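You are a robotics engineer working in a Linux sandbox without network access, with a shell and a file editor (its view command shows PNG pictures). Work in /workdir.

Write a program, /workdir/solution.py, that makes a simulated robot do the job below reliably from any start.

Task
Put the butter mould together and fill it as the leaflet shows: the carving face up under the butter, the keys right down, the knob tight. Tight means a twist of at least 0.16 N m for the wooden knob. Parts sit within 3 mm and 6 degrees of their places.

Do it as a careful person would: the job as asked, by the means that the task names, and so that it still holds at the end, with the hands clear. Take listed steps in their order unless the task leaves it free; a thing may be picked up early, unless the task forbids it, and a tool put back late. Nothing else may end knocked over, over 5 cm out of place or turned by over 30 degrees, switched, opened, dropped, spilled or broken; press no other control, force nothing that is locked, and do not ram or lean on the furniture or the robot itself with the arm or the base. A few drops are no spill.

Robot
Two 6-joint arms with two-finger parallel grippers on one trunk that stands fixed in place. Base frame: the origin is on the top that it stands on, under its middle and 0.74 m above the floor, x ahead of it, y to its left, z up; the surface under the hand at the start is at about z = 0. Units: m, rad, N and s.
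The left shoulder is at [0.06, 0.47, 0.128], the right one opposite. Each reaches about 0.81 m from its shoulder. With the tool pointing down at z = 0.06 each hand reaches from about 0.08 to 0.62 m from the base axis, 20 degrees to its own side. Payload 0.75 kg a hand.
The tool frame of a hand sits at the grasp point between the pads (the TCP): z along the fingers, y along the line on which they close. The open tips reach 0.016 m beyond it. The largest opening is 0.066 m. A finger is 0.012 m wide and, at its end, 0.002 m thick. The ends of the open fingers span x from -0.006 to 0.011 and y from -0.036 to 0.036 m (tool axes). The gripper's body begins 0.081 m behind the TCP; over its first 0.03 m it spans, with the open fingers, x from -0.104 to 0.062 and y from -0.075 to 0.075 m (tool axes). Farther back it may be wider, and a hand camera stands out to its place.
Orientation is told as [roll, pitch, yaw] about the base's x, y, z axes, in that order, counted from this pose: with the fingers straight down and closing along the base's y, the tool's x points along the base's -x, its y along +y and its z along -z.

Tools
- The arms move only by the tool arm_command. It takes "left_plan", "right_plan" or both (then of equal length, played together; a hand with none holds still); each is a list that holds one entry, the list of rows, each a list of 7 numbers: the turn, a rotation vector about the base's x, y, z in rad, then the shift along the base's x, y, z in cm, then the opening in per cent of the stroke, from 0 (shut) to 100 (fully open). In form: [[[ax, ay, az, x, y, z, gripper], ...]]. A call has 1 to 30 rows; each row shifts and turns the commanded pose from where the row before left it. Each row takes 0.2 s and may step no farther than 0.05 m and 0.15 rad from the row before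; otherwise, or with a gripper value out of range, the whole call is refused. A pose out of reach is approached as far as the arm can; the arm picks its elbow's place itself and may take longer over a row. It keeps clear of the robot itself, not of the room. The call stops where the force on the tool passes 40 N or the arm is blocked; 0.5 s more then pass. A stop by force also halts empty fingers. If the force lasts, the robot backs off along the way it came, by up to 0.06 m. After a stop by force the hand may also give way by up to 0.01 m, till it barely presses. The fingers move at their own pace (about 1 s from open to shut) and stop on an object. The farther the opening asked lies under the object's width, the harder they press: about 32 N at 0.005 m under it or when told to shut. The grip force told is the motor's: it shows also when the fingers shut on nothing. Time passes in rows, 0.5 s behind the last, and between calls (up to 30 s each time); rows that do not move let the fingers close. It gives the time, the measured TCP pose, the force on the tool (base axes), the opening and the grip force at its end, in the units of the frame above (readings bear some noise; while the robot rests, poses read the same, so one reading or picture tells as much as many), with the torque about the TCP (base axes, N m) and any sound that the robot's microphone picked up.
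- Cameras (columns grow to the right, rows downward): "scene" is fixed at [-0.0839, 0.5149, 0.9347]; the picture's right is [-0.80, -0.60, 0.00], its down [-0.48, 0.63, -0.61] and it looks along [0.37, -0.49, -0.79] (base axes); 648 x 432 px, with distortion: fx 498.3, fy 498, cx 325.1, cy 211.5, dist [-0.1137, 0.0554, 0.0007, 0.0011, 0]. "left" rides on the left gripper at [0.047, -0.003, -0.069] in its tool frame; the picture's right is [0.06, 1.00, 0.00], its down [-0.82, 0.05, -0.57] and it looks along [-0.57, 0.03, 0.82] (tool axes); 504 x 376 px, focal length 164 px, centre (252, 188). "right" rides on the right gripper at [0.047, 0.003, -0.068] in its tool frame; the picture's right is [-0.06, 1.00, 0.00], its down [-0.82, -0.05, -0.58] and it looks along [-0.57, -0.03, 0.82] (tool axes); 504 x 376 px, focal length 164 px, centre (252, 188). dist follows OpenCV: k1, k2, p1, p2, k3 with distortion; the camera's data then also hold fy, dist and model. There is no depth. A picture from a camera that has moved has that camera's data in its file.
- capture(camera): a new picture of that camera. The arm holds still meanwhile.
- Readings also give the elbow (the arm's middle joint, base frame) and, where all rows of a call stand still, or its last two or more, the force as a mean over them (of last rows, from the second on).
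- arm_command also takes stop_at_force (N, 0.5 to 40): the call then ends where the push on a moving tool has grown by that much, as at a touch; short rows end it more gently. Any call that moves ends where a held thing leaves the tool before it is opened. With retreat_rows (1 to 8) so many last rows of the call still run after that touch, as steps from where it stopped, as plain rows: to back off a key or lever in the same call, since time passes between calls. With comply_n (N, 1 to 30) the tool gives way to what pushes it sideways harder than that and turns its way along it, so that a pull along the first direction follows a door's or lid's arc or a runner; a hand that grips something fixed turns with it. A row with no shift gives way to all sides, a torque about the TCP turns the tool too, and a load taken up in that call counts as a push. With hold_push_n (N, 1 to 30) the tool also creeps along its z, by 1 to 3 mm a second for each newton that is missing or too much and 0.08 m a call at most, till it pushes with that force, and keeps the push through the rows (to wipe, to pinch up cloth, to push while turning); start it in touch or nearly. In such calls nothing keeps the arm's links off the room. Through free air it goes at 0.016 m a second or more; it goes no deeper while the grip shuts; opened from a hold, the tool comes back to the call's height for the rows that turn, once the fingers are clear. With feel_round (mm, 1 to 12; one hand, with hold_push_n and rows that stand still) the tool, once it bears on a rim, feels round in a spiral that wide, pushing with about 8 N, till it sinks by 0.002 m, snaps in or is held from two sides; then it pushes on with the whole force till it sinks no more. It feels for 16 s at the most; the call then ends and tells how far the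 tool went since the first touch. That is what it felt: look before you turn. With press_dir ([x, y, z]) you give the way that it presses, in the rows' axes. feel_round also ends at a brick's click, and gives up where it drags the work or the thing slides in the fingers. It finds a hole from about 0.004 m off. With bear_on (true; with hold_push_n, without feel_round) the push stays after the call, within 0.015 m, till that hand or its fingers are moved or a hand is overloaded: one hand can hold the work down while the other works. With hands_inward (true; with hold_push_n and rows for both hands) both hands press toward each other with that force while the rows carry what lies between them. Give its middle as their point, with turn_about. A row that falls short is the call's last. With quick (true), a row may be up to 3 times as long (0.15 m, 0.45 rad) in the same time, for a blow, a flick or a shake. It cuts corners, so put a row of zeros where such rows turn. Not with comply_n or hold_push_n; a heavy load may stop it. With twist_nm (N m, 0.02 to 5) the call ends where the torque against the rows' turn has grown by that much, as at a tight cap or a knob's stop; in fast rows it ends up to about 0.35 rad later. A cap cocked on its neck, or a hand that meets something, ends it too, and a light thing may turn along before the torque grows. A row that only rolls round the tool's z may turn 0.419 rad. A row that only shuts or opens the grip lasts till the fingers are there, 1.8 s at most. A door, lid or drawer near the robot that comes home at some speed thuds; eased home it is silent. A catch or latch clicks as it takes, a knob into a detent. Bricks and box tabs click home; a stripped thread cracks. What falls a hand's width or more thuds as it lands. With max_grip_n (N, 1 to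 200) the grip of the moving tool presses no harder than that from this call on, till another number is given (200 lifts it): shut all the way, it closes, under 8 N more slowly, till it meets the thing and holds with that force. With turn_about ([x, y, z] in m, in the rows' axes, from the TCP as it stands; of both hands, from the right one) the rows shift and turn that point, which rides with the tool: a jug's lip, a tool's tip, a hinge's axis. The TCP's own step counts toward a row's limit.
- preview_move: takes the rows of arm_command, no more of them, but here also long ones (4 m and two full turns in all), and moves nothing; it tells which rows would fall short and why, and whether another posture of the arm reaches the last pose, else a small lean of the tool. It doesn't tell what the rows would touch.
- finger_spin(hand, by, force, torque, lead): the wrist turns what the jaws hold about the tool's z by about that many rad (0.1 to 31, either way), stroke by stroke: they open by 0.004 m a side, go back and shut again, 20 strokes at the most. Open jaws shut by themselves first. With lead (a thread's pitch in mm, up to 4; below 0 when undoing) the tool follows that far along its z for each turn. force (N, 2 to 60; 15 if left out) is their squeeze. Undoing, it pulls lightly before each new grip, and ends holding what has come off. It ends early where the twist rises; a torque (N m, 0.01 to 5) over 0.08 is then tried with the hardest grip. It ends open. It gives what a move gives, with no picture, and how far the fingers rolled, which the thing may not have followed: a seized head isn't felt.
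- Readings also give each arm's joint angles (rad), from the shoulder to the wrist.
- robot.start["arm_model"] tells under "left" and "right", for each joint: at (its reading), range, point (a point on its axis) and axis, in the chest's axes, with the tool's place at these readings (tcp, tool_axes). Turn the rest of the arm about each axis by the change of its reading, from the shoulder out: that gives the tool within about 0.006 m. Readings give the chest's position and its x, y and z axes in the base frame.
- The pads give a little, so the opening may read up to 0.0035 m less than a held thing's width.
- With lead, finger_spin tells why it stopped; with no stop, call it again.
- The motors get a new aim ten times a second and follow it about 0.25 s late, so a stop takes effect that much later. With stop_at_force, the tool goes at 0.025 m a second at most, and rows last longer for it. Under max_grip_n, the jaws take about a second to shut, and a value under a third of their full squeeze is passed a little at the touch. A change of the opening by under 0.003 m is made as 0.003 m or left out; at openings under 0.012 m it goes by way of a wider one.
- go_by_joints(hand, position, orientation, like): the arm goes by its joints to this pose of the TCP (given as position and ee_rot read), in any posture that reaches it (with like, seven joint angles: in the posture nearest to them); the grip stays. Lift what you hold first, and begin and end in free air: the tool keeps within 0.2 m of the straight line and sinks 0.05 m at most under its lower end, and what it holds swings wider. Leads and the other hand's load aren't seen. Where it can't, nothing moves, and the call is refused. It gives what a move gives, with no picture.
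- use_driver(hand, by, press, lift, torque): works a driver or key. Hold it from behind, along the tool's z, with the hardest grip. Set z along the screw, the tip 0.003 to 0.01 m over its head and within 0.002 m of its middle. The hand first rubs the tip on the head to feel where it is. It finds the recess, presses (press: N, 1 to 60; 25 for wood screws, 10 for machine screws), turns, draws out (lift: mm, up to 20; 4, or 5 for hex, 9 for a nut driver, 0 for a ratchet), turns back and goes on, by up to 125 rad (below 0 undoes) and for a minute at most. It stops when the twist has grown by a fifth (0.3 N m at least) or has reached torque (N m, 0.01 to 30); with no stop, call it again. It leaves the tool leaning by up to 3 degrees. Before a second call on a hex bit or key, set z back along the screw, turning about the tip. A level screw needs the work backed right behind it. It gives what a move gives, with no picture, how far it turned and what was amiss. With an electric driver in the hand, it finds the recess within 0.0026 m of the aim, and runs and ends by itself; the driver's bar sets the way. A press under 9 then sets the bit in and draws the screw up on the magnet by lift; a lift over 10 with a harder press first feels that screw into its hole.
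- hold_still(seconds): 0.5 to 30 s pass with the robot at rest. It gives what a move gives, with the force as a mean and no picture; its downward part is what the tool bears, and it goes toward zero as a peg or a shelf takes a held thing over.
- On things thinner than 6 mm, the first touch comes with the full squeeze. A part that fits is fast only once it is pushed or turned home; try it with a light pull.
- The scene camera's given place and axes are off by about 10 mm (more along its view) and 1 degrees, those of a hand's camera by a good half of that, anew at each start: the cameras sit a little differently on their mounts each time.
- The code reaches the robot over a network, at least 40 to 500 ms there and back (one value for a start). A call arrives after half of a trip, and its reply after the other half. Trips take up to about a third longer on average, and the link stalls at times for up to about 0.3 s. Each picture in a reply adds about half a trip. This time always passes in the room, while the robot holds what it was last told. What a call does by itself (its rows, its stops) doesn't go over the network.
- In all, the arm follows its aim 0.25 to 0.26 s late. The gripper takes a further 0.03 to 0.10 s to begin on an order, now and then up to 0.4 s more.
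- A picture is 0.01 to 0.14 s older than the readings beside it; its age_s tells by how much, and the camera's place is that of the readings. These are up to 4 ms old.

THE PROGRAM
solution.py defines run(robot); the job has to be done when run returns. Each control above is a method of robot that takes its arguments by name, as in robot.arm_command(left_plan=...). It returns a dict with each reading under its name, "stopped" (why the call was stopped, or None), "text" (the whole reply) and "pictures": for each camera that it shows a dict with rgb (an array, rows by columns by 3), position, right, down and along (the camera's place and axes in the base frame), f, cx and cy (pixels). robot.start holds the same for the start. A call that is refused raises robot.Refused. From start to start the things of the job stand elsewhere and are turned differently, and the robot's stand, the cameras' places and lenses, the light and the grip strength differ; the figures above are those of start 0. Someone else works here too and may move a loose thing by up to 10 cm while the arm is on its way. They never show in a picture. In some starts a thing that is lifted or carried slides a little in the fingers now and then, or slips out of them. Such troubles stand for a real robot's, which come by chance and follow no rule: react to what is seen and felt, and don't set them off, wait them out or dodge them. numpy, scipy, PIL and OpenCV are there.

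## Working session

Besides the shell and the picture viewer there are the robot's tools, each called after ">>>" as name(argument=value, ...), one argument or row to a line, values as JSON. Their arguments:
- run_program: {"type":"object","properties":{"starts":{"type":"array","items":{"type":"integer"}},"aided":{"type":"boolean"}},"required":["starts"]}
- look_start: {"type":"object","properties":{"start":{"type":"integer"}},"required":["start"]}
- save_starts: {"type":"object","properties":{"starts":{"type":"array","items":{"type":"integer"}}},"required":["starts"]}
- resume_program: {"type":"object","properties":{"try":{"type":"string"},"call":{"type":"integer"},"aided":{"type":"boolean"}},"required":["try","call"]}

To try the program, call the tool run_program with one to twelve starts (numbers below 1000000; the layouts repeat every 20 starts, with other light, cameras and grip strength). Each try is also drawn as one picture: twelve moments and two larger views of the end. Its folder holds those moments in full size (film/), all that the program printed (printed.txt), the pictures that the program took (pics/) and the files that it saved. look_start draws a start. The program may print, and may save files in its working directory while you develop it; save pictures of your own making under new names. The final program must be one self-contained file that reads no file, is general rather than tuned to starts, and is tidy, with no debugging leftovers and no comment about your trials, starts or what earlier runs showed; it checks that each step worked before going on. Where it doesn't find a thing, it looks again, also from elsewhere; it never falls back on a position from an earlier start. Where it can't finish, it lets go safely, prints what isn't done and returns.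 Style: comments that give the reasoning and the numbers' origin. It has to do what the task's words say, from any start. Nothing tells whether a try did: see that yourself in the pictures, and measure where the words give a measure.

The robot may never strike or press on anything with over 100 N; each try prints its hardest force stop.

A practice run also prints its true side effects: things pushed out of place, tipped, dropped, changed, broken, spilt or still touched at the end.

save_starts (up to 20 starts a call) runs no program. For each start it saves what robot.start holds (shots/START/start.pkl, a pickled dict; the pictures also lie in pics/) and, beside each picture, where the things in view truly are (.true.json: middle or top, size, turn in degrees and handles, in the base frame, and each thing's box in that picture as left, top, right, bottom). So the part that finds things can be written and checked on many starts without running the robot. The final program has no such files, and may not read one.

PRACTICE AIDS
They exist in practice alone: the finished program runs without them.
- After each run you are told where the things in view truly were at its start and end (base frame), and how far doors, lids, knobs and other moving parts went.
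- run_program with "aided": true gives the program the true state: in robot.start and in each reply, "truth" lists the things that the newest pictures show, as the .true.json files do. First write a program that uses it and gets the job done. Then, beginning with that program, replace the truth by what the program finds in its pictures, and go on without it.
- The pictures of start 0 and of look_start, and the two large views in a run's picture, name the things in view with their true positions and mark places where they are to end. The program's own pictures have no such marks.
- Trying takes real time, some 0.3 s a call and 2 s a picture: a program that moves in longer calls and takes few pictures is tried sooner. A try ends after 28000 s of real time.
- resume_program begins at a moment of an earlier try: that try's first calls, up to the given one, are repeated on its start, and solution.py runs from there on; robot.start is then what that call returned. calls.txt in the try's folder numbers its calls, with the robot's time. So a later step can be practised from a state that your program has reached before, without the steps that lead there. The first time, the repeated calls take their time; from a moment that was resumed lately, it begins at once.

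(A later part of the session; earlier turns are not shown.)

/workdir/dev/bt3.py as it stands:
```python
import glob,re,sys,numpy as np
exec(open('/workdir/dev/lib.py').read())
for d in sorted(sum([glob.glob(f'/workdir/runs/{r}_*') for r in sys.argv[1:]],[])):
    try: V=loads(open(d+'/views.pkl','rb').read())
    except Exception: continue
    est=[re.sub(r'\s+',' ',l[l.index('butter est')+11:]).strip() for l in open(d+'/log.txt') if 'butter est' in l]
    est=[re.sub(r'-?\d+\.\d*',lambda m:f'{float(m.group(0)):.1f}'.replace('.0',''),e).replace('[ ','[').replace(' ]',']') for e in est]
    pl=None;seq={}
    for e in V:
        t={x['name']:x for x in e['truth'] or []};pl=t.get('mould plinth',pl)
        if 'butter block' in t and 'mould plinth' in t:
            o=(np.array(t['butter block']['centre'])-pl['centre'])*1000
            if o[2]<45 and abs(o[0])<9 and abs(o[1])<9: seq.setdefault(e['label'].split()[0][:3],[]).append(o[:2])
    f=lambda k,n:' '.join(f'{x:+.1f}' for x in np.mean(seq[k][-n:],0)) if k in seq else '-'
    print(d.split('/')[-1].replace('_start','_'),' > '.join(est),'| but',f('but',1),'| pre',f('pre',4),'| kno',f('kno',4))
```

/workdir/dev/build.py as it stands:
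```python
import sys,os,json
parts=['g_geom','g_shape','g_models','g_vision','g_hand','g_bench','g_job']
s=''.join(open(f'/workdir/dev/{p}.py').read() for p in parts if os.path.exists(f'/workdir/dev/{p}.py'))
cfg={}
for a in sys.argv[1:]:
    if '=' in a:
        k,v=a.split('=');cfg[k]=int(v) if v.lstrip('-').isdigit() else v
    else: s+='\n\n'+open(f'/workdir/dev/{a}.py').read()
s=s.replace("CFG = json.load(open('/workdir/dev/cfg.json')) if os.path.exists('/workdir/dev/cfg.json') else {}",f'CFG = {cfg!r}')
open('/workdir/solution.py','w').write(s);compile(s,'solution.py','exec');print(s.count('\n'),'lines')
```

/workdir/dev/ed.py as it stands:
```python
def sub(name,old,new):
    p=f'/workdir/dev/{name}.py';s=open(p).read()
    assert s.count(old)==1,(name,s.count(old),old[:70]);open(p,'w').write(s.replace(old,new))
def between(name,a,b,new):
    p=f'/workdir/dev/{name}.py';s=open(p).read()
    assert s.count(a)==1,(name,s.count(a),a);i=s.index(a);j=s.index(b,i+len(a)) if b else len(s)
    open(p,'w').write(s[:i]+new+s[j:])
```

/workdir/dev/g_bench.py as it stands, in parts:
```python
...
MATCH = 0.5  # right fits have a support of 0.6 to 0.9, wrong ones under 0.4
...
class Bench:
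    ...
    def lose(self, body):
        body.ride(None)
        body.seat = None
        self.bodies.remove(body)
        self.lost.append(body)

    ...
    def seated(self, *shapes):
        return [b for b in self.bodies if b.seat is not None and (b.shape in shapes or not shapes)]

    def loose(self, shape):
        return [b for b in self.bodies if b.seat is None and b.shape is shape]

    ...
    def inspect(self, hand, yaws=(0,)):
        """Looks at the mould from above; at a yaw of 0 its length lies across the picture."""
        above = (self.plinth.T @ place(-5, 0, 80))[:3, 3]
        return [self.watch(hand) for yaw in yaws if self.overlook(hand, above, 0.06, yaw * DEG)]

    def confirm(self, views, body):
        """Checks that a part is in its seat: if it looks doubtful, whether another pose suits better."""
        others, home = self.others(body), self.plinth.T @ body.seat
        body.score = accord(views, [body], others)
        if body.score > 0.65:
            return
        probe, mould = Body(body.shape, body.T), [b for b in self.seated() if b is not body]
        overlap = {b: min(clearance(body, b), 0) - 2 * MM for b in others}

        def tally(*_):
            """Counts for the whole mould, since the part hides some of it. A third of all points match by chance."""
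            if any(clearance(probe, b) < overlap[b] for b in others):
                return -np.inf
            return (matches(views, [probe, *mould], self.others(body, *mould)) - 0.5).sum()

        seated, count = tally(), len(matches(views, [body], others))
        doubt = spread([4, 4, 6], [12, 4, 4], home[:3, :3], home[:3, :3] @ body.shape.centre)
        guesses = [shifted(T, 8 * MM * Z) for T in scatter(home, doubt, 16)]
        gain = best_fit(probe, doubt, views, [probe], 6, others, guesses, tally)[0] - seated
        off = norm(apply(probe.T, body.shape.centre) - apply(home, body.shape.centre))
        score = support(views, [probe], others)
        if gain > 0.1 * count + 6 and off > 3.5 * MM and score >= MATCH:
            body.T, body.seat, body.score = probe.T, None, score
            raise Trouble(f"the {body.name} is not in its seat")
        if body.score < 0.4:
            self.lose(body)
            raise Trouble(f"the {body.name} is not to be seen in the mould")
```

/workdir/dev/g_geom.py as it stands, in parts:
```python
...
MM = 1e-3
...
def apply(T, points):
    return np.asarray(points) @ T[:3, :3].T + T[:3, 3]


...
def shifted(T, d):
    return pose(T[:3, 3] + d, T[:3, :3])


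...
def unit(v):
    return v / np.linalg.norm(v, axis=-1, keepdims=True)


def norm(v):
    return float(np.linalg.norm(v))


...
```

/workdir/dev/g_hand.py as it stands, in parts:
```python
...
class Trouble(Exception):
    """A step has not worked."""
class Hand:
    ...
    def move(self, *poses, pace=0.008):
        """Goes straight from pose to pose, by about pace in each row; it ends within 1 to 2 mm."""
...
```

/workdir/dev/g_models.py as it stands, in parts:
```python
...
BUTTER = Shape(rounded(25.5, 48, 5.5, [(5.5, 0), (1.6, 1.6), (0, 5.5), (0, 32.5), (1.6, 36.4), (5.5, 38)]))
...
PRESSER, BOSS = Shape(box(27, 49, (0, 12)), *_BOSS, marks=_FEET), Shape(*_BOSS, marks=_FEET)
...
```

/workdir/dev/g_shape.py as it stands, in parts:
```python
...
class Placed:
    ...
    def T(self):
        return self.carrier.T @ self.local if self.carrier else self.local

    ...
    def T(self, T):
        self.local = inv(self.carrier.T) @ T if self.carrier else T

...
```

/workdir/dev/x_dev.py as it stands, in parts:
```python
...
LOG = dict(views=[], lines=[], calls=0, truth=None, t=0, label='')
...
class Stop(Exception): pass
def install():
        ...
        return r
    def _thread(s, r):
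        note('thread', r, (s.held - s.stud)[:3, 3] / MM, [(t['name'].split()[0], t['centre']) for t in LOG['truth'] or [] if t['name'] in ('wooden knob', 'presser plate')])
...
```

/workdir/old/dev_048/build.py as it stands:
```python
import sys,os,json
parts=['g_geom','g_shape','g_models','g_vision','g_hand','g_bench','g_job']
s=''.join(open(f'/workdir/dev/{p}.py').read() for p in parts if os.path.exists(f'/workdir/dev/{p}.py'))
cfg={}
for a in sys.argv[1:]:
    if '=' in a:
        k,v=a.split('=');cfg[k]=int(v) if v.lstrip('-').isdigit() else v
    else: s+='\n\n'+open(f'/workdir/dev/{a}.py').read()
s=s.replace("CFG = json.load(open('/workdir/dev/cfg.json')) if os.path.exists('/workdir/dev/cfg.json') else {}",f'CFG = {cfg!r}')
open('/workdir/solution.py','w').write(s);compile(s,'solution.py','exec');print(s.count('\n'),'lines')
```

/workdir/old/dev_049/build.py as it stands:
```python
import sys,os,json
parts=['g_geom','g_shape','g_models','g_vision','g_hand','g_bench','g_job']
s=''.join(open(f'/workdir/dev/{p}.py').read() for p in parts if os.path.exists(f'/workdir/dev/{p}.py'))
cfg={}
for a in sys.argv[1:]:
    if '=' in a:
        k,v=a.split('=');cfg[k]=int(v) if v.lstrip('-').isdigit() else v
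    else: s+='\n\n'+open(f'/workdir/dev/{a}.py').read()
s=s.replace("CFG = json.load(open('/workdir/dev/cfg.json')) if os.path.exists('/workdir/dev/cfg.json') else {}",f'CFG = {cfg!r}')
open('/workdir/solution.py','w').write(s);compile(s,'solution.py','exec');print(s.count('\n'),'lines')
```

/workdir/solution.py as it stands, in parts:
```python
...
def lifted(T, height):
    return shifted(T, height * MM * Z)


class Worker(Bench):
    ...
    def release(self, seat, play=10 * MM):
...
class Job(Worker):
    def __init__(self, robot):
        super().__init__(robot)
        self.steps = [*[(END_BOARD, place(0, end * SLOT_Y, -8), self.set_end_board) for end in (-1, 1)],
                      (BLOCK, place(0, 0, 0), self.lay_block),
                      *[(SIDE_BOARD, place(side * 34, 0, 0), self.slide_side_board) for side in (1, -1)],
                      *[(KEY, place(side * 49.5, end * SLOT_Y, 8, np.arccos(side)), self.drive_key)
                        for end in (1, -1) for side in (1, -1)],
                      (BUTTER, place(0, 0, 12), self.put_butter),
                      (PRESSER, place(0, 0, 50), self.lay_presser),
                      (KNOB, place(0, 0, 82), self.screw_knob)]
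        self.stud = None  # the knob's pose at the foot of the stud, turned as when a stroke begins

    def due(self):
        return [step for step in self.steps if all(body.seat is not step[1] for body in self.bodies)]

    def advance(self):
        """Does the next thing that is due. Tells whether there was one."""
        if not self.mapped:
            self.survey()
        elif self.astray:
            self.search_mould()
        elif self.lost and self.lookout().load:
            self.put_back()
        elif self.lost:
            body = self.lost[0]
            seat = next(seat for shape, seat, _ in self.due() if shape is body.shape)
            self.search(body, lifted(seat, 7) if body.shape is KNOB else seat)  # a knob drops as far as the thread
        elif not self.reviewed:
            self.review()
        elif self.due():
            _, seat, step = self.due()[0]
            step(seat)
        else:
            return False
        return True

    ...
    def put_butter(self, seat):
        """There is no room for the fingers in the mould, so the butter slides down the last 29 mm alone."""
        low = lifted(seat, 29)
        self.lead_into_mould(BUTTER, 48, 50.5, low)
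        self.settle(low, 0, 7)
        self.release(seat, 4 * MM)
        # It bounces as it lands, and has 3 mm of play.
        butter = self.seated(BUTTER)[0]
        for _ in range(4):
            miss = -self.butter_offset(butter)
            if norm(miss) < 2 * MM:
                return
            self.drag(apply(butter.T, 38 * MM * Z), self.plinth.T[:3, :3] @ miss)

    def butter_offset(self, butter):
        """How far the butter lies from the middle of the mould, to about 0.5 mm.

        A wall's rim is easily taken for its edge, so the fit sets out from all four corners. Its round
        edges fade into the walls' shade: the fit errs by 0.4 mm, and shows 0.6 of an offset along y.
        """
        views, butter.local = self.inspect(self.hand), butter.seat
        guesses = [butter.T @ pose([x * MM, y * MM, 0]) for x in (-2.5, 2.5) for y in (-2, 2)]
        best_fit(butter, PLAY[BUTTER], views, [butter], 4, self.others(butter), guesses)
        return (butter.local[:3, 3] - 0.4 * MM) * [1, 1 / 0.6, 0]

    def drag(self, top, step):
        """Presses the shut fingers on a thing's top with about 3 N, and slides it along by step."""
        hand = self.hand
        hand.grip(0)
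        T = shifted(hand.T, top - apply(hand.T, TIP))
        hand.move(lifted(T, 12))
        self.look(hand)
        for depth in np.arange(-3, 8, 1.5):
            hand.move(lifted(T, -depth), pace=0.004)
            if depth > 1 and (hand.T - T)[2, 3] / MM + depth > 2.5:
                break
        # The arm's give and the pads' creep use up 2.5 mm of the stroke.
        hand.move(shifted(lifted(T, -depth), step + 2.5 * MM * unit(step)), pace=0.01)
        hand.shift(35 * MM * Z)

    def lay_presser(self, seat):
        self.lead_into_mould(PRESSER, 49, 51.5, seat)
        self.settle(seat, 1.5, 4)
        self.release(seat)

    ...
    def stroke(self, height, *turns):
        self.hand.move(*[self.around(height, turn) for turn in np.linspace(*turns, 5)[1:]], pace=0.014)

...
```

```bash
cd /workdir; python3 - <<'E'
exec(open('/workdir/dev/ed.py').read())
sub('g_job','''        self.release(seat, 4 * MM)
        # It bounces as it lands, and has 3 mm of play.
        butter = self.seated(BUTTER)[0]
        for _ in range(4):
            miss = -self.butter_offset(butter)
            if norm(miss) < 2 * MM:
                return
            self.drag(apply(butter.T, 38 * MM * Z), self.plinth.T[:3, :3] @ miss)
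''','''        self.release(seat, 4 * MM)

    def centre_butter(self):
        """The butter bounces as it lands, and has more than 3 mm of play.

        Screwing on the knob may drag it by 1.5 mm, so it is brought well within the 3 mm allowed if it can be.
        """
        butter = self.seated(BUTTER)[0]
        for limit in (1.4, 1.4, 1.7, 2, 2.5, 3):
            miss = -self.butter_offset(butter)
            if norm(miss) < limit * MM:
                return
            self.drag(apply(butter.T, 38 * MM * Z), self.plinth.T[:3, :3] @ miss)
        raise Trouble("the butter does not lie in the middle of the mould")
''')
sub('g_job','''        views, butter.local = self.inspect(self.hand), butter.seat
''','''        views, butter.local = self.inspect(self.left if self.right.load else self.right), butter.seat
''')
sub('g_job','''        # The arm's give and the pads' creep use up 2.5 mm of the stroke.
        hand.move(shifted(lifted(T, -depth), step + 2.5 * MM * unit(step)), pace=0.01)
''','''        # The arm's give and the pads' creep use up 3.4 mm of a stroke round the shoulder, 1.3 mm of one away from it.
        way, outward = unit(step), unit((top - hand.chain.point[0]) * [1, 1, 0])
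        give = (3.4 * way - 2.1 * (way @ outward) * outward) * MM
        hand.move(shifted(lifted(T, -depth), step + give), pace=0.01)
''')
sub('g_job','''    def lay_presser(self, seat):
''','''    def lay_presser(self, seat):
        if not self.loose(PRESSER)[0].carrier:  # else it is in the hand already, or covers the butter
            self.centre_butter()
''')
sub('g_bench','''        if gain > 0.1 * count + 6 and off > 3.5 * MM and score >= MATCH:
''','''        slack = 6 if body.shape is BUTTER else 3.5  # mm; the butter may lie in a corner till it is centred
        if gain > 0.1 * count + 6 and off > slack * MM and score >= MATCH:
''')
sub('x_dev','''    def _thread(s, r):''','''    def _thread(s, r, *a):''')
E
cat > dev/x_lose.py <<'E'
# ---- experiment: at about every third start the butter is given up for lost once it is in the mould
_pb = Job.put_butter
def _pb2(self, seat):
    _pb(self, seat)
    if int(abs(self.hand.q[0]) * 1e4) % 3 == 0 and not LOG.get('lostit'):
        LOG['lostit'] = True; self.lose(self.seated(BUTTER)[0]); raise Trouble('forced loss')
Job.put_butter = _pb2
E
grep -n "put_butter\|lay_presser" dev/x_dev.py | cut -c1-200; grep -n "def wrap_method" -A12 dev/x_dev.py; grep -n "carrier" dev/g_shape.py dev/g_hand.py dev/g_bench.py dev/g_models.py dev/g_geom.py | cut -c1-150; python3 dev/build.py; awk 'length>120' solution.py | wc -l; python3 dev/build.py x_dev x_lose troubles=9
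```

```text
41:def wrap_method(cls, name, after, before=None):
42-    f = getattr(cls, name)
43-    def g(s, *a, **k):
44-        if before: before(s, *a, **k)
45-        try: r = f(s, *a, **k)
46-        except Trouble:
47-            if name in ('watch', 'check_loose'): after(s, None, *a, **k)
48-            raise
49-        after(s, r, *a, **k); return r
50-    setattr(cls, name, g)
51-def keep(job, hand, view, tag=''):
52-    B = job.bodies
53-    e = dict(rgb=view.rgb, T=view.T, told=view.told, q=view.q, f=view.f, blind=np.packbits(view.blind), side=hand.side, width=view.width, call=LOG['calls'], label=LOG['label'] + tag,
dev/g_shape.py:124:    """Something with a pose T in the base frame. If it rides on a carrier, it moves with that."""
dev/g_shape.py:125:    carrier = None
dev/g_shape.py:129:        return self.carrier.T @ self.local if self.carrier else self.local
dev/g_shape.py:133:        self.local = inv(self.carrier.T) @ T if self.carrier else T
dev/g_shape.py:135:    def ride(self, carrier):
dev/g_shape.py:136:        self.carrier, self.T = carrier, self.T
dev/g_hand.py:208:    def hand_off(self, carrier=None):
dev/g_hand.py:209:        """Counts the load as resting on the carrier, or else on the table, and returns it."""
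dev/g_hand.py:211:        body.ride(carrier)
dev/g_bench.py:95:        tops = [b.corners[:, 2].max() for b in self.bodies if b.carrier not in self.hands]
2074 lines
0
2219 lines
```

```bash
cd /workdir; grep -n "\.ride(" dev/g_*.py | cut -c1-170; grep -n "def regain" -A8 dev/g_bench.py; grep -n "def lose" -A10 dev/g_bench.py
```

```text
dev/g_bench.py:68:        body.ride(None)
dev/g_bench.py:328:        body.ride(self.plinth)
dev/g_bench.py:423:        view.ride(self.plinth)  # so that it still suits the mould after later fits
dev/g_hand.py:204:        body.ride(self)
dev/g_hand.py:211:        body.ride(carrier)
73:    def regain(self, body, T):
74-        body.T = T
75-        self.lost.remove(body)
76-        self.bodies.append(body)
77-
78-    def others(self, *bodies):
79-        return [b for b in self.bodies if b not in bodies]
80-
81-    def seated(self, *shapes):
67:    def lose(self, body):
68-        body.ride(None)
69-        body.seat = None
70-        self.bodies.remove(body)
71-        self.lost.append(body)
72-
73-    def regain(self, body, T):
74-        body.T = T
75-        self.lost.remove(body)
76-        self.bodies.append(body)
77-
```

>>> run_program(
  starts=[192,196,191,167,179,189,124,117],
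  aided=true,
)

```text
start 192: the program ran to its end; ended at 1480 s after 703 calls; force stops 0; side effects: none; picture: runs/061_start192/film.png
truly, at the start (base frame, m): mould plinth middle [0.335, 0.015, 0.011], turned -90.0 degrees; end board middle [0.302, 0.25, 0.045], turned -90.0 degrees; side board middle [0.262, 0.38, 0.041], turned -90.0 degrees; end board middle [0.302, 0.18, 0.045], turned -90.0 degrees; side board middle [0.347, 0.38, 0.041], turned -90.0 degrees; walnut key middle [0.251, -0.155, 0.046], turned -90.0 degrees; walnut key middle [0.25, -0.215, 0.046], turned -90.0 degrees; walnut key middle [0.25, -0.275, 0.046], turned -90.0 degrees; walnut key middle [0.25, -0.335, 0.046], turned -90.0 degrees; carved block middle [0.468, 0.261, 0.016], turned 127.0 degrees; butter block middle [0.404, -0.15, 0.029], turned 176.0 degrees; presser plate middle [0.346, -0.379, 0.032], turned -77.0 degrees; wooden knob middle [0.438, -0.272, 0.027], turned -167.0 degrees; mould board middle [0.362, 0.31, 0.011], turned -90.0 degrees; butter board middle [0.362, -0.28, 0.016], turned -90.0 degrees; butter mould leaflet middle [0.635, 0.015, 0.133], turned -90.0 degrees
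truly, at the end (base frame, m): mould plinth middle [0.335, 0.015, 0.011], turned -90.0 degrees; end board middle [0.335, -0.044, 0.049], turned -91.0 degrees; side board middle [0.37, 0.015, 0.053], turned -91.0 degrees; end board middle [0.336, 0.074, 0.049], turned -91.0 degrees; side board middle [0.301, 0.016, 0.053], turned -91.0 degrees; walnut key middle [0.386, 0.074, 0.066], turned -91.0 degrees; walnut key middle [0.285, 0.075, 0.066], turned 89.0 degrees; walnut key middle [0.385, -0.044, 0.066], turned -91.0 degrees; walnut key middle [0.284, -0.043, 0.066], turned 89.0 degrees; presser plate middle [0.336, 0.016, 0.094], turned -92.0 degrees; wooden knob middle [0.336, 0.016, 0.121], turned -163.0 degrees; butter board middle [0.362, -0.28, 0.016], turned -90.0 degrees; mould board middle [0.362, 0.31, 0.011], turned -90.0 degrees
The mould is together and filled, and the knob is tight.
0:survey@0 1:end@43 2:end@76 3:carved@108 4:side@136 5:side@194 6:key@265 7:key@306 8:key@348 9:key@388 10:butter@430 11:presser@464 12:knob@525 13:end@702 t 1480 cpu 119

start 196: the program ran to its end; ended at 1641 s after 746 calls; force stops 0; side effects: none; picture: runs/061_start196/film.png
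truly, at the start (base frame, m): mould plinth middle [0.335, 0.065, 0.011], turned -90.0 degrees; end board middle [0.302, 0.3, 0.045], turned -90.0 degrees; side board middle [0.262, 0.43, 0.041], turned -90.0 degrees; end board middle [0.302, 0.23, 0.045], turned -90.0 degrees; side board middle [0.347, 0.43, 0.041], turned -90.0 degrees; walnut key middle [0.251, -0.105, 0.046], turned -90.0 degrees; walnut key middle [0.25, -0.165, 0.046], turned -90.0 degrees; walnut key middle [0.25, -0.225, 0.046], turned -90.0 degrees; walnut key middle [0.25, -0.285, 0.046], turned -90.0 degrees; carved block middle [0.486, 0.485, 0.016], turned -4.0 degrees; butter block middle [0.355, -0.134, 0.029], turned 77.0 degrees; presser plate middle [0.404, -0.332, 0.032], turned 173.0 degrees; wooden knob middle [0.472, -0.21, 0.027], turned -90.0 degrees; mould board middle [0.362, 0.36, 0.011], turned -90.0 degrees; butter board middle [0.362, -0.23, 0.016], turned -90.0 degrees; butter mould leaflet middle [0.635, 0.065, 0.133], turned -90.0 degrees
truly, at the end (base frame, m): mould plinth middle [0.334, 0.066, 0.011], turned -90.0 degrees; end board middle [0.334, 0.008, 0.049], turned -91.0 degrees; side board middle [0.369, 0.067, 0.053], turned -91.0 degrees; end board middle [0.335, 0.126, 0.049], turned -91.0 degrees; side board middle [0.3, 0.067, 0.053], turned -91.0 degrees; walnut key middle [0.285, 0.126, 0.066], turned 89.0 degrees; walnut key middle [0.384, 0.007, 0.066], turned -91.0 degrees; walnut key middle [0.386, 0.126, 0.066], turned -91.0 degrees; walnut key middle [0.283, 0.008, 0.066], turned 89.0 degrees; butter block middle [0.334, 0.066, 0.053], turned 89.0 degrees; presser plate middle [0.334, 0.068, 0.094], turned -91.0 degrees; wooden knob middle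 [0.334, 0.068, 0.121], turned 106.0 degrees; mould board middle [0.362, 0.36, 0.011], turned -90.0 degrees; butter board middle [0.362, -0.231, 0.016], turned -90.0 degrees
Trouble: forced loss.
The mould is together and filled, and the knob is tight.
0:survey@0 1:end@43 2:end@76 3:carved@108 4:side@136 5:side@207 6:key@295 7:key@371 8:key@413 9:key@454 10:butter@495 ! 11:search@532 12:review@547 13:presser@549 14:knob@586 15:end@745 t 1641 cpu 120

start 191: the program ran to its end; ended at 1317 s after 722 calls; force stops 0; side effects: none; picture: runs/061_start191/film.png
truly, at the start (base frame, m): mould plinth middle [0.335, 0.065, 0.011], turned -90.0 degrees; end board middle [0.302, 0.3, 0.045], turned -90.0 degrees; side board middle [0.262, 0.43, 0.041], turned -90.0 degrees; end board middle [0.283, 0.239, 0.045], turned -95.0 degrees; side board middle [0.347, 0.43, 0.041], turned -90.0 degrees; walnut key middle [0.251, -0.105, 0.046], turned -90.0 degrees; walnut key middle [0.25, -0.165, 0.046], turned -90.0 degrees; walnut key middle [0.25, -0.225, 0.046], turned -90.0 degrees; walnut key middle [0.25, -0.285, 0.046], turned -90.0 degrees; carved block middle [0.468, 0.296, 0.016], turned 112.0 degrees; butter block middle [0.466, -0.123, 0.029], turned 59.0 degrees; presser plate middle [0.453, -0.348, 0.032], turned 13.0 degrees; wooden knob middle [0.472, -0.21, 0.027], turned -90.0 degrees; butter board middle [0.362, -0.23, 0.016], turned -90.0 degrees; mould board middle [0.362, 0.36, 0.011], turned -90.0 degrees; butter mould leaflet middle [0.635, 0.065, 0.133], turned -90.0 degrees
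truly, at the end (base frame, m): mould plinth middle [0.335, 0.065, 0.011], turned -90.0 degrees; end board middle [0.335, 0.124, 0.049], turned -91.0 degrees; side board middle [0.369, 0.064, 0.053], turned -91.0 degrees; end board middle [0.334, 0.006, 0.049], turned -91.0 degrees; side board middle [0.3, 0.066, 0.053], turned -91.0 degrees; walnut key middle [0.384, 0.006, 0.066], turned -91.0 degrees; walnut key middle [0.283, 0.007, 0.066], turned 89.0 degrees; walnut key middle [0.386, 0.123, 0.066], turned -91.0 degrees; walnut key middle [0.285, 0.125, 0.066], turned 89.0 degrees; presser plate middle [0.335, 0.065, 0.094], turned 88.0 degrees; wooden knob middle [0.335, 0.065, 0.121], turned 168.0 degrees; mould board middle [0.362, 0.36, 0.011], turned -90.0 degrees; butter board middle [0.362, -0.23, 0.016], turned -90.0 degrees
Trouble: the left arm was stopped in row 4 (left hand): the held thing left the tool; the commanded pose is now the measured one.
The mould is together and filled, and the knob is tight.
0:survey@0 1:end@43 ! 2:search@57 3:end@64 4:end@97 5:carved@129 6:side@157 7:side@215 8:key@270 9:key@312 10:key@354 11:key@394 12:butter@436 13:presser@469 14:knob@528 15:end@721 t 1317 cpu 121

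start 167: the program ran to its end; ended at 1387 s after 701 calls; force stops 0; side effects: none; picture: runs/061_start167/film.png
truly, at the start (base frame, m): mould plinth middle [0.335, -0.085, 0.011], turned -90.0 degrees; end board middle [0.302, 0.15, 0.045], turned -90.0 degrees; side board middle [0.262, 0.28, 0.041], turned -90.0 degrees; end board middle [0.302, 0.08, 0.045], turned -90.0 degrees; side board middle [0.347, 0.28, 0.041], turned -90.0 degrees; walnut key middle [0.251, -0.255, 0.046], turned -90.0 degrees; walnut key middle [0.25, -0.315, 0.046], turned -90.0 degrees; walnut key middle [0.25, -0.375, 0.046], turned -90.0 degrees; walnut key middle [0.25, -0.435, 0.046], turned -90.0 degrees; carved block middle [0.45, 0.304, 0.016], turned 81.0 degrees; butter block middle [0.344, -0.247, 0.029], turned -18.0 degrees; presser plate middle [0.374, -0.519, 0.032], turned -103.0 degrees; wooden knob middle [0.396, -0.359, 0.027], turned 143.0 degrees; mould board middle [0.362, 0.21, 0.011], turned -90.0 degrees; butter board middle [0.362, -0.38, 0.016], turned -90.0 degrees; butter mould leaflet middle [0.635, -0.085, 0.133], turned -90.0 degrees
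truly, at the end (base frame, m): mould plinth middle [0.335, -0.083, 0.011], turned -90.0 degrees; end board middle [0.335, -0.141, 0.049], turned -91.0 degrees; side board middle [0.37, -0.082, 0.053], turned -91.0 degrees; end board middle [0.336, -0.023, 0.049], turned -91.0 degrees; side board middle [0.3, -0.082, 0.053], turned -91.0 degrees; walnut key middle [0.386, -0.023, 0.066], turned -91.0 degrees; walnut key middle [0.285, -0.022, 0.066], turned 89.0 degrees; walnut key middle [0.385, -0.141, 0.066], turned -91.0 degrees; walnut key middle [0.284, -0.14, 0.066], turned 89.0 degrees; carved block middle [0.336, -0.083, 0.028], turned -90.0 degrees; butter block middle [0.334, -0.082, 0.053], turned -91.0 degrees; presser plate middle [0.335, -0.082, 0.094], turned -93.0 degrees; wooden knob middle [0.335, -0.082, 0.121], turned 83.0 degrees; butter board middle [0.362, -0.38, 0.016], turned -90.0 degrees; mould board middle [0.362, 0.21, 0.011], turned -90.0 degrees
Trouble: forced loss.
The mould is together and filled, and the knob is tight.
0:survey@0 1:end@43 2:end@76 3:carved@108 4:side@138 5:side@202 6:key@267 7:key@309 8:key@351 9:key@392 10:butter@435 ! 11:search@471 12:review@485 13:presser@487 14:knob@548 15:end@700 t 1387 cpu 110

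start 179: the program ran to its end; ended at 1780 s after 823 calls; force stops 0; side effects: none; picture: runs/061_start179/film.png
truly, at the start (base frame, m): mould plinth middle [0.335, -0.085, 0.011], turned -90.0 degrees; end board middle [0.302, 0.15, 0.045], turned -90.0 degrees; side board middle [0.262, 0.28, 0.041], turned -90.0 degrees; end board middle [0.297, 0.376, 0.045], turned -175.0 degrees; side board middle [0.347, 0.28, 0.041], turned -90.0 degrees; walnut key middle [0.25, -0.255, 0.046], turned -90.0 degrees; walnut key middle [0.25, -0.315, 0.046], turned -90.0 degrees; walnut key middle [0.25, -0.375, 0.046], turned -90.0 degrees; walnut key middle [0.25, -0.435, 0.046], turned -90.0 degrees; carved block middle [0.505, 0.196, 0.016], turned 136.0 degrees; butter block middle [0.365, -0.295, 0.029], turned -90.0 degrees; presser plate middle [0.508, -0.456, 0.032], turned -131.0 degrees; wooden knob middle [0.472, -0.36, 0.027], turned -90.0 degrees; mould board middle [0.362, 0.21, 0.011], turned -90.0 degrees; butter board middle [0.362, -0.38, 0.016], turned -90.0 degrees; butter mould leaflet middle [0.635, -0.085, 0.133], turned -90.0 degrees
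truly, at the end (base frame, m): mould plinth middle [0.333, -0.08, 0.011], turned -89.0 degrees; end board middle [0.334, -0.138, 0.049], turned -89.0 degrees; side board middle [0.369, -0.079, 0.053], turned -89.0 degrees; end board middle [0.333, -0.02, 0.049], turned -90.0 degrees; side board middle [0.298, -0.079, 0.053], turned -89.0 degrees; walnut key middle [0.384, -0.019, 0.066], turned -90.0 degrees; walnut key middle [0.282, -0.02, 0.066], turned 91.0 degrees; walnut key middle [0.284, -0.138, 0.066], turned 91.0 degrees; carved block middle [0.334, -0.08, 0.028], turned 91.0 degrees; butter block middle [0.335, -0.079, 0.053], turned -90.0 degrees; presser plate middle [0.335, -0.078, 0.094], turned -90.0 degrees; wooden knob middle [0.335, -0.078, 0.121], turned -148.0 degrees; butter board middle [0.362, -0.38, 0.016], turned -90.0 degrees; mould board middle [0.362, 0.21, 0.011], turned -90.0 degrees
Trouble: the mould is not as it was.
Trouble: the end board is not in its seat.
Trouble: the presser is not where it was.
The mould is together and filled, and the knob is tight.
0:survey@0 1:end@43 2:end@76 3:carved@109 ! 4:mould@145 5:review@152 ! 6:review@161 7:end@163 8:carved@208 9:side@236 10:side@330 11:key@388 12:key@429 13:key@471 14:key@512 15:butter@554 16:presser@589 ! 17:search@598 18:review@606 19:presser@608 20:knob@645 21:end@822 t 1780 cpu 125

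start 189: the program ran to its end; ended at 1405 s after 695 calls; force stops 0; side effects: none; picture: runs/061_start189/film.png
truly, at the start (base frame, m): mould plinth middle [0.335, -0.085, 0.011], turned -90.0 degrees; end board middle [0.302, 0.15, 0.045], turned -90.0 degrees; side board middle [0.262, 0.28, 0.041], turned -90.0 degrees; side board middle [0.347, 0.28, 0.041], turned -90.0 degrees; walnut key middle [0.251, -0.255, 0.046], turned -90.0 degrees; walnut key middle [0.25, -0.315, 0.046], turned -90.0 degrees; walnut key middle [0.25, -0.375, 0.046], turned -90.0 degrees; walnut key middle [0.25, -0.435, 0.046], turned -90.0 degrees; carved block middle [0.455, 0.205, 0.016], turned -96.0 degrees; butter block middle [0.464, -0.269, 0.029], turned 92.0 degrees; presser plate middle [0.328, -0.543, 0.032], turned -115.0 degrees; wooden knob middle [0.386, -0.362, 0.027], turned 60.0 degrees; mould board middle [0.362, 0.21, 0.011], turned -90.0 degrees; butter board middle [0.362, -0.38, 0.016], turned -90.0 degrees; butter mould leaflet middle [0.635, -0.085, 0.133], turned -90.0 degrees
truly, at the end (base frame, m): mould plinth middle [0.334, -0.083, 0.011], turned -90.0 degrees; end board middle [0.334, -0.024, 0.049], turned -90.0 degrees; side board middle [0.369, -0.083, 0.053], turned -90.0 degrees; end board middle [0.334, -0.142, 0.049], turned 90.0 degrees; side board middle [0.3, -0.083, 0.053], turned -90.0 degrees; walnut key middle [0.385, -0.024, 0.066], turned -90.0 degrees; walnut key middle [0.284, -0.024, 0.066], turned 90.0 degrees; walnut key middle [0.385, -0.142, 0.066], turned -90.0 degrees; walnut key middle [0.284, -0.141, 0.066], turned 90.0 degrees; carved block middle [0.334, -0.083, 0.028], turned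 90.0 degrees; butter block middle [0.335, -0.083, 0.053], turned 90.0 degrees; presser plate middle [0.334, -0.082, 0.094], turned -91.0 degrees; wooden knob middle [0.334, -0.082, 0.121], turned -82.0 degrees; butter board middle [0.362, -0.38, 0.016], turned -90.0 degrees; mould board middle [0.362, 0.21, 0.011], turned -90.0 degrees
Trouble: the knob is not where it was.
The mould is together and filled, and the knob is tight.
0:survey@0 1:end@43 2:end@91 3:carved@131 4:side@161 5:side@219 6:key@274 7:key@315 8:key@356 9:key@397 10:butter@439 11:presser@472 12:knob@521 ! 13:search@532 14:review@539 15:knob@541 16:end@694 t 1405 cpu 111

start 124: the program ran to its end; ended at 1454 s after 723 calls; force stops 0; side effects: none; picture: runs/061_start124/film.png
truly, at the start (base frame, m): mould plinth middle [0.335, 0.015, 0.011], turned -90.0 degrees; end board middle [0.302, 0.25, 0.045], turned -90.0 degrees; side board middle [0.262, 0.38, 0.041], turned -90.0 degrees; end board middle [0.302, 0.345, 0.045], turned -3.0 degrees; side board middle [0.347, 0.38, 0.041], turned -90.0 degrees; walnut key middle [0.251, -0.155, 0.046], turned -90.0 degrees; walnut key middle [0.25, -0.215, 0.046], turned -90.0 degrees; walnut key middle [0.25, -0.275, 0.046], turned -90.0 degrees; walnut key middle [0.25, -0.335, 0.046], turned -90.0 degrees; carved block middle [0.479, 0.311, 0.016], turned -25.0 degrees; butter block middle [0.422, -0.161, 0.029], turned 15.0 degrees; presser plate middle [0.502, -0.324, 0.032], turned -180.0 degrees; wooden knob middle [0.472, -0.26, 0.027], turned -90.0 degrees; butter board middle [0.362, -0.28, 0.016], turned -90.0 degrees; mould board middle [0.362, 0.31, 0.011], turned -90.0 degrees; butter mould leaflet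 middle [0.635, 0.015, 0.133], turned -90.0 degrees
truly, at the end (base frame, m): mould plinth middle [0.335, 0.015, 0.011], turned -90.0 degrees; end board middle [0.335, 0.073, 0.049], turned -90.0 degrees; side board middle [0.37, 0.014, 0.053], turned -90.0 degrees; end board middle [0.335, -0.044, 0.049], turned 90.0 degrees; side board middle [0.3, 0.015, 0.053], turned -90.0 degrees; walnut key middle [0.385, 0.073, 0.066], turned -90.0 degrees; walnut key middle [0.284, 0.074, 0.066], turned 89.0 degrees; walnut key middle [0.385, -0.044, 0.066], turned -90.0 degrees; walnut key middle [0.284, -0.044, 0.066], turned 90.0 degrees; butter block middle [0.335, 0.014, 0.053], turned 89.0 degrees; presser plate middle [0.335, 0.015, 0.094], turned -91.0 degrees; wooden knob middle [0.335, 0.015, 0.121], turned -116.0 degrees; mould board middle [0.362, 0.31, 0.011], turned -90.0 degrees; butter board middle [0.362, -0.28, 0.016], turned -90.0 degrees
Trouble: the right arm was stopped in row 8 (right hand): the held thing left the tool; the commanded pose is now the measured one.
Trouble: the right arm was stopped in row 7 (right hand): the held thing left the tool; the commanded pose is now the measured one.
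The mould is together and filled, and the knob is tight.
0:survey@0 1:end@43 2:end@77 3:carved@116 4:side@145 5:side@200 6:key@264 7:key@304 8:key@346 9:key@386 10:butter@436 ! 11:search@448 12:review@455 13:butter@457 ! 14:search@469 15:review@476 16:butter@478 17:presser@511 18:knob@557 19:end@722 t 1454 cpu 121

start 117: the program ran to its end; ended at 1515 s after 713 calls; force stops 0; side effects: none; picture: runs/061_start117/film.png
truly, at the start (base frame, m): mould plinth middle [0.335, 0.015, 0.011], turned -90.0 degrees; end board middle [0.305, 0.304, 0.045], turned -3.0 degrees; side board middle [0.262, 0.38, 0.041], turned -90.0 degrees; end board middle [0.178, 0.141, 0.035], turned 161.0 degrees; side board middle [0.347, 0.38, 0.041], turned -90.0 degrees; walnut key middle [0.251, -0.155, 0.046], turned -90.0 degrees; walnut key middle [0.25, -0.215, 0.046], turned -90.0 degrees; walnut key middle [0.25, -0.275, 0.046], turned -90.0 degrees; walnut key middle [0.25, -0.335, 0.046], turned -90.0 degrees; carved block middle [0.419, 0.388, 0.016], turned -10.0 degrees; butter block middle [0.411, -0.189, 0.029], turned 180.0 degrees; presser plate middle [0.358, -0.409, 0.032], turned -10.0 degrees; wooden knob middle [0.472, -0.26, 0.027], turned -90.0 degrees; mould board middle [0.362, 0.31, 0.011], turned -90.0 degrees; butter board middle [0.362, -0.28, 0.016], turned -90.0 degrees; butter mould leaflet middle [0.635, 0.015, 0.133], turned -90.0 degrees
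truly, at the end (base frame, m): mould plinth middle [0.334, 0.017, 0.011], turned -90.0 degrees; end board middle [0.334, -0.042, 0.049], turned 89.0 degrees; side board middle [0.369, 0.016, 0.053], turned -91.0 degrees; end board middle [0.335, 0.075, 0.049], turned 89.0 degrees; side board middle [0.299, 0.017, 0.053], turned -91.0 degrees; walnut key middle [0.385, 0.075, 0.066], turned -91.0 degrees; walnut key middle [0.284, 0.076, 0.066], turned 89.0 degrees; walnut key middle [0.384, -0.043, 0.066], turned -91.0 degrees; walnut key middle [0.283, -0.042, 0.066], turned 89.0 degrees; presser plate middle [0.334, 0.016, 0.094], turned 88.0 degrees; wooden knob middle [0.334, 0.016, 0.121], turned 100.0 degrees; mould board middle [0.362, 0.31, 0.011], turned -90.0 degrees; butter board middle [0.362, -0.28, 0.016], turned -90.0 degrees
The mould is together and filled, and the knob is tight.
0:survey@0 1:end@43 2:end@77 3:carved@109 4:side@137 5:side@192 6:key@258 7:key@300 8:key@342 9:key@383 10:butter@425 11:presser@458 12:knob@530 13:end@712 t 1515 cpu 116
```

```bash
cd /workdir; python3 dev/bt3.py 061 | cut -c1-230; python3 dev/lk.py 061_start179 3,4,5,6 looks | cut -c1-210 | tail -26
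```

```text
061_117 [-1.5 -1.4] is [0 -1 42] > [1.4 1.6] is [1 1 42] > [-2 -2.5] is [-2 -2 42] > [0.3 0.8] is [0 0 42] | but +0.0 -1.0 | pre +0.0 -0.5 | kno +0.0 -0.8
061_124 [-2.3 -1] is [-2 -1 42] > [0.2 0.2] is [0 -1 42] | but -2.0 -1.0 | pre +0.0 +0.0 | kno +0.0 -0.5
061_167 [-1.2 1.2] is [-2 1 42] > [-1.1 1] is [-2 1 42] > [-0.5 1.6] is [-1 1 42] | but -2.0 +1.0 | pre -1.0 +0.0 | kno -1.0 +1.0
061_179 [0.2 0.2] is [1 1 42] > [0.1 0.3] is [1 1 42] | but +1.0 +1.0 | pre +1.0 +0.5 | kno +1.8 +1.0
061_189 [-3.2 -2.9] is [-3 -2 42] > [0.8 -0] is [0 0 42] | but -3.0 -2.0 | pre +0.8 +0.0 | kno +1.3 +0.0
061_191 [-2.6 -1.1] is [-4 -2 42] > [0.6 2.3] is [-1 1 42] > [-1.4 -0.5] is [-1 -1 42] | but -4.0 -2.0 | pre -1.0 -1.0 | kno -1.0 -1.8
061_192 [-3.2 1.6] is [-3 1 42] > [-1.1 1.6] is [-2 1 42] > [-0.2 0.2] is [0 0 42] | but -3.0 +1.0 | pre +0.0 -1.0 | kno +0.0 -1.0
061_196 [0.5 -0.6] is [0 0 42] | but +0.0 +0.0 | pre +0.0 -0.5 | kno -0.5 +0.0
129 grip 0 -> 54 27.4
132 true carved [511 192 125] 135 9;
132 look#47 0.80 | 0.86 tips [-0.1 10.6 2.5] [-15.2 -0.2 -0.1] | mould 0.79 at [0.3 1 -0.2] | now [178.7 275.1 97.3] [-6.9 -6.4 45]
134 true carved [505 196 42] 136 0;
134 look#48 0.84 | 0.85 tips [-0.1 10.6 2.5] [-15.2 -0.2 -0.1] | mould 0.76 at [0.4 1.3 -0.1] | now [172.2 279.2 14.1] [0.1 -0.5 45.6]
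136 true carved [505 196 23] 136 0;
136 look#49 0.78 | 0.83 tips [-0.1 10.6 2.5] [-15.2 -0.2 -0.1] | mould 0.51 at [0.5 1.4 -0.1] | now [172.2 279.2 -4.4] [0.1 -0.5 45.4]
140 look#50 0.83 | 0.85 tips [-0.1 10.6 2.5] [-15.2 -0.2 -0.1]
141 relax l [-0.1 0.2 0.1]
142 grip 66 -> 66 0
144 look#51 0.85 | carved block 0.87 at [173.8 278.9 -11.4] [-0.3 -0.7 45.4]
145 ===== 4 mould
147 look#52 0.73
149 look#53 0.76
152 look#54 0.79
152 wide plinth 0.00 to 0.64 at [-0.1 -1.6 0.2 0.2 0 -0.2]
152 mould found [344.8 -95.9 0.2] -2.7
152 ===== 5 review
154 look#55 0.72 | mould 0.69 at [0.1 0.7 -0.3]
156 look#56 0.60 | mould 0.52 at [0.1 0.9 -0.6]
159 look#57 0.75 | mould 0.70 at [0.2 0.1 -0.4]
159 wide end board 112.13 to 271.64 at [4.6 -4.8 8.9 -8.1 -6.5 -3.4]
159 TROUBLE the end board is not in its seat
160 grip 76 -> 66 0.1
161 ===== 6 review
163 look#58 0.79 | mould 0.84 at [0.2 0.7 -0.2]
```

```bash
cd /workdir; python3 dev/lk.py 061_start179 2 en | cut -c1-250 | tail -14; python3 dev/lk.py 061_start179 3 en | cut -c1-250 | sed -n 1,32p
```

```text
100 true end [335 -25 52] -90 1;
100 look#35 0.78 | 0.76 tips [0 0.7 59.3] [-6 0 -0.1] | mould 0.77 at [-0.3 0.6 -0.2] | now [0 58.5 -4.6] [-0.3 -0.2 -0.1] | en [0.2 -0.8 0.1 0.1 -0.1 -0.2]
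100 entered [0.7 0.8 0]
101 b [-0.1 0.4 -0.7] tr [0.7 0.8 0]
102 b [0.1 2.3 -3.4] tr [0.7 0.8 0]
103 true end [335 -26 49] -90 0;
103 look#36 0.80 | 0.74 tips [0 0.7 59.3] [-6 0 -0.1] | mould 0.77 at [0.2 0.5 -0.1] | now [-0.2 56.8 -8] [-0.7 -0.3 -0.2] | en [-0.1 -0.7 0.2 0.2 -0.3 0.1]
104 relax l [-0.1 -0.3 0.5]
105 grip 65 -> 65.1 0.2
106 move l off [-1.8 0.3 -2] [0.1 0.1 0.1] q2 0.8 tw 0 w 65.1
107 look#37 0.79 | mould 0.77 at [-0.5 0.3 -0.2] | en [0.2 -0.4 0.1 0.3 0.1 -0.5] | en [0.2 -0.5 0.1 0.2 -0.2 -0.1]
108 travel l off [-1.1 -0.1 0.8] [-0.2 -0.3 -0.1] q2 0.9 tw 0 w 65.1
109 look#38 0.81 | mould 0.83 at [0 0.9 -0.2] | en [0.1 -0.5 0.1 0 -0.2 0.1] | en [-0.2 -0.4 -0.1 0 0.1 0.1]
109 confirmed end board 0.83 at n 525
109 ===== 3 carved block
109 plan left carved block 4.2 0 z [0 -0.3 -1] x [0 1 -0.3]
111 travel l off [-1.1 -0.8 -1.4] [-0.3 0.1 0.2] q2 1.6 tw 0 w 65.1
112 look#39 0.86 | carved block 0.87 at [172 279.4 -11.3] [0.2 -0.9 45.5]
113 move l off [-0.5 0 -0.4] [0 -0.2 0] q2 1.6 tw 0 w 65.1
114 look#40 0.86 | carved block 0.87 at [172 279.1 -11.3] [0.1 -0.7 45.4]
115 move l off [-1.1 -0.1 -1.1] [0 0.2 0.2] q2 1.6 tw 0 w 65.1
116 grip 0 -> 54 26.8
117 move l off [-1.5 1.6 -1.6] [0.3 0.2 0.1] q2 1.5 tw 0 w 54
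118 true carved [504 196 50] 136 0;
118 look#41 0.84 | 0.86 tips [-0.1 10.6 2.7] [-15.5 -0.2 -0.1]
119 travel l off [-1.2 0.4 -2.2] [0.3 0 0] q2 1.3 tw 0 w 54
120 true carved [333 -86 135] 90 27;
120 look#42 0.77 | 0.80 tips [-0.1 10.6 2.6] [-15.5 -0.2 -0.1] | mould 0.79 at [0.1 0 -0.2] | now [-1.5 -3.5 109.3] [-26.9 0 0.1] | en [0.1 -0.1 0 0 0 0] | en [-0.1 0 0.1 -0.4 -0.2 0.1]
121 b [1.2 0.4 0.1] tr [0 0 0]
122 true carved [334 -88 117] 90 27;
122 look#43 0.72 | 0.77 tips [-0.1 10.6 2.6] [-15.2 -0.2 -0.1] | mould 0.73 at [0.2 0.1 -0.2] | now [-1.5 -6.2 90.3] [-27.3 0.3 -0.2] | en [0 0 0 0 0 0] | en [-0.6 0 0.1 0.1 0.3 -0.3]
123 b [0 0 1.2] tr [0.9 0.3 0]
124 true carved [335 -83 74] 90 27;
124 look#44 0.72 | 0.79 tips [-0.1 10.6 2.5] [-15.2 -0.2 -0.1] | mould 0.75 at [0.1 0.7 -0.2] | now [0.7 -2.2 47.7] [-27.1 0.1 -0.1] | en [0 0 0 0 0 0] | en [0.1 0.1 -0.1 1 0.2 -0.3]
125 b [-1.9 -0.6 0.5] tr [0.5 0.5 0]
126 true carved [336 -82 53] 90 27;
126 wide carved block 0.00 to 0.00 at [0 0 0 0 0 0]
126 look#45 0.73 | 0.00 tips [-0.1 10.6 2.5] [-15.2 -0.2 -0.1] | mould 0.74 at [-0.2 0.8 0] | now [1.2 -1.1 25.7] [-26.2 0 -0.4] | en [0 0 0 0 0 0] | en [0.3 -0.8 0.2 0.3 -0.1 -0.2]
127 b [1.3 -1 2.3] tr [-0.3 0 0]
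128 true end [334 -22 50] -90 8; carved [333 -82 40] 91 14;
128 look#46 0.25 | 0.00 tips [-0.1 10.6 2.5] [-15.2 -0.2 -0.1]
128 wide plinth 0.00 to 0.26 at [-2 4.6 0 0 0 -0.1] | mould 0.24 at [-0.5 0.8 -0.2] | now [-1.1 0.4 12.7] [-13.6 0 0.5] | en [0 0 0 0 0 0] | en [-0.1 0.2 0 1.1 0.1 -0.1]
128 TROUBLE the mould is not as it was
129 grip 0 -> 54 27.4
130 move l off [-0.1 1.8 -2.8] [0.5 -0.2 0.3] q2 1.2 tw 0 w 54
131 travel l off [6.7 -3.8 79.9] [-4.6 -7.5 -0.1] q2 1.5 tw 0 w 54
```

```bash
cd /workdir; python3 - <<'E'
exec(open('/workdir/dev/ed.py').read())
sub('g_job','''        if not self.loose(PRESSER)[0].carrier:  # else it is in the hand already, or covers the butter
            self.centre_butter()
''','')
sub('g_job','''        self.stud = None  # the knob's pose''','''        self.centred = False  # whether the butter has been seen in the middle of the mould
        self.stud = None  # the knob's pose''')
sub('g_job','''        elif self.due():
''','''        elif self.seated(BUTTER) and not self.centred:
            self.centre_butter()
        elif self.due():
''')
sub('g_job','''            if norm(miss) < limit * MM:
                return
''','''            if norm(miss) < limit * MM:
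                self.centred = True
                return
''')
sub('g_job','''self.inspect(self.left if self.right.load else self.right)''','''self.inspect(self.right)''')
E
python3 dev/build.py; awk 'length>120' solution.py | wc -l; diff old/final_059.py solution.py; python3 -c "
import importlib.util as u;s=u.spec_from_file_location('s','solution.py');m=u.module_from_spec(s);s.loader.exec_module(m);print('imports')"; grep -n "LOG\|truth\|open(" solution.py; mkdir -p old/dev_062; cp dev/g_*.py old/dev_062/; cp solution.py old/final_062.py; rm -rf __pycache__
```

```text
2076 lines
0
1339c1339,1340
<         if gain > 0.1 * count + 6 and off > 3.5 * MM and score >= MATCH:
---
>         slack = 6 if body.shape is BUTTER else 3.5  # mm; the butter may lie in a corner till it is centred
>         if gain > 0.1 * count + 6 and off > slack * MM and score >= MATCH:
1711a1713
>         self.centred = False  # whether the butter has been seen in the middle of the mould
1730a1733,1734
>         elif self.seated(BUTTER) and not self.centred:
>             self.centre_butter()
1859c1863,1868
<         # It bounces as it lands, and has 3 mm of play.
---
> 
>     def centre_butter(self):
>         """The butter bounces as it lands, and has more than 3 mm of play.
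> 
>         Screwing on the knob may drag it by 1.5 mm, so it is brought well within the 3 mm allowed if it can be.
>         """
1861c1870
<         for _ in range(4):
---
>         for limit in (1.4, 1.4, 1.7, 2, 2.5, 3):
1863c1872,1873
<             if norm(miss) < 2 * MM:
---
>             if norm(miss) < limit * MM:
>                 self.centred = True
1865a1876
>         raise Trouble("the butter does not lie in the middle of the mould")
1873c1884
<         views, butter.local = self.inspect(self.hand), butter.seat
---
>         views, butter.local = self.inspect(self.right), butter.seat
1889,1890c1900,1903
<         # The arm's give and the pads' creep use up 2.5 mm of the stroke.
<         hand.move(shifted(lifted(T, -depth), step + 2.5 * MM * unit(step)), pace=0.01)
---
>         # The arm's give and the pads' creep use up 3.4 mm of a stroke round the shoulder, 1.3 mm of one away from it.
>         way, outward = unit(step), unit((top - hand.chain.point[0]) * [1, 1, 0])
>         give = (3.4 * way - 2.1 * (way @ outward) * outward) * MM
>         hand.move(shifted(lifted(T, -depth), step + give), pace=0.01)
imports
881:        """Takes the view's fitted pose as the truth for the moves that follow."""
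```

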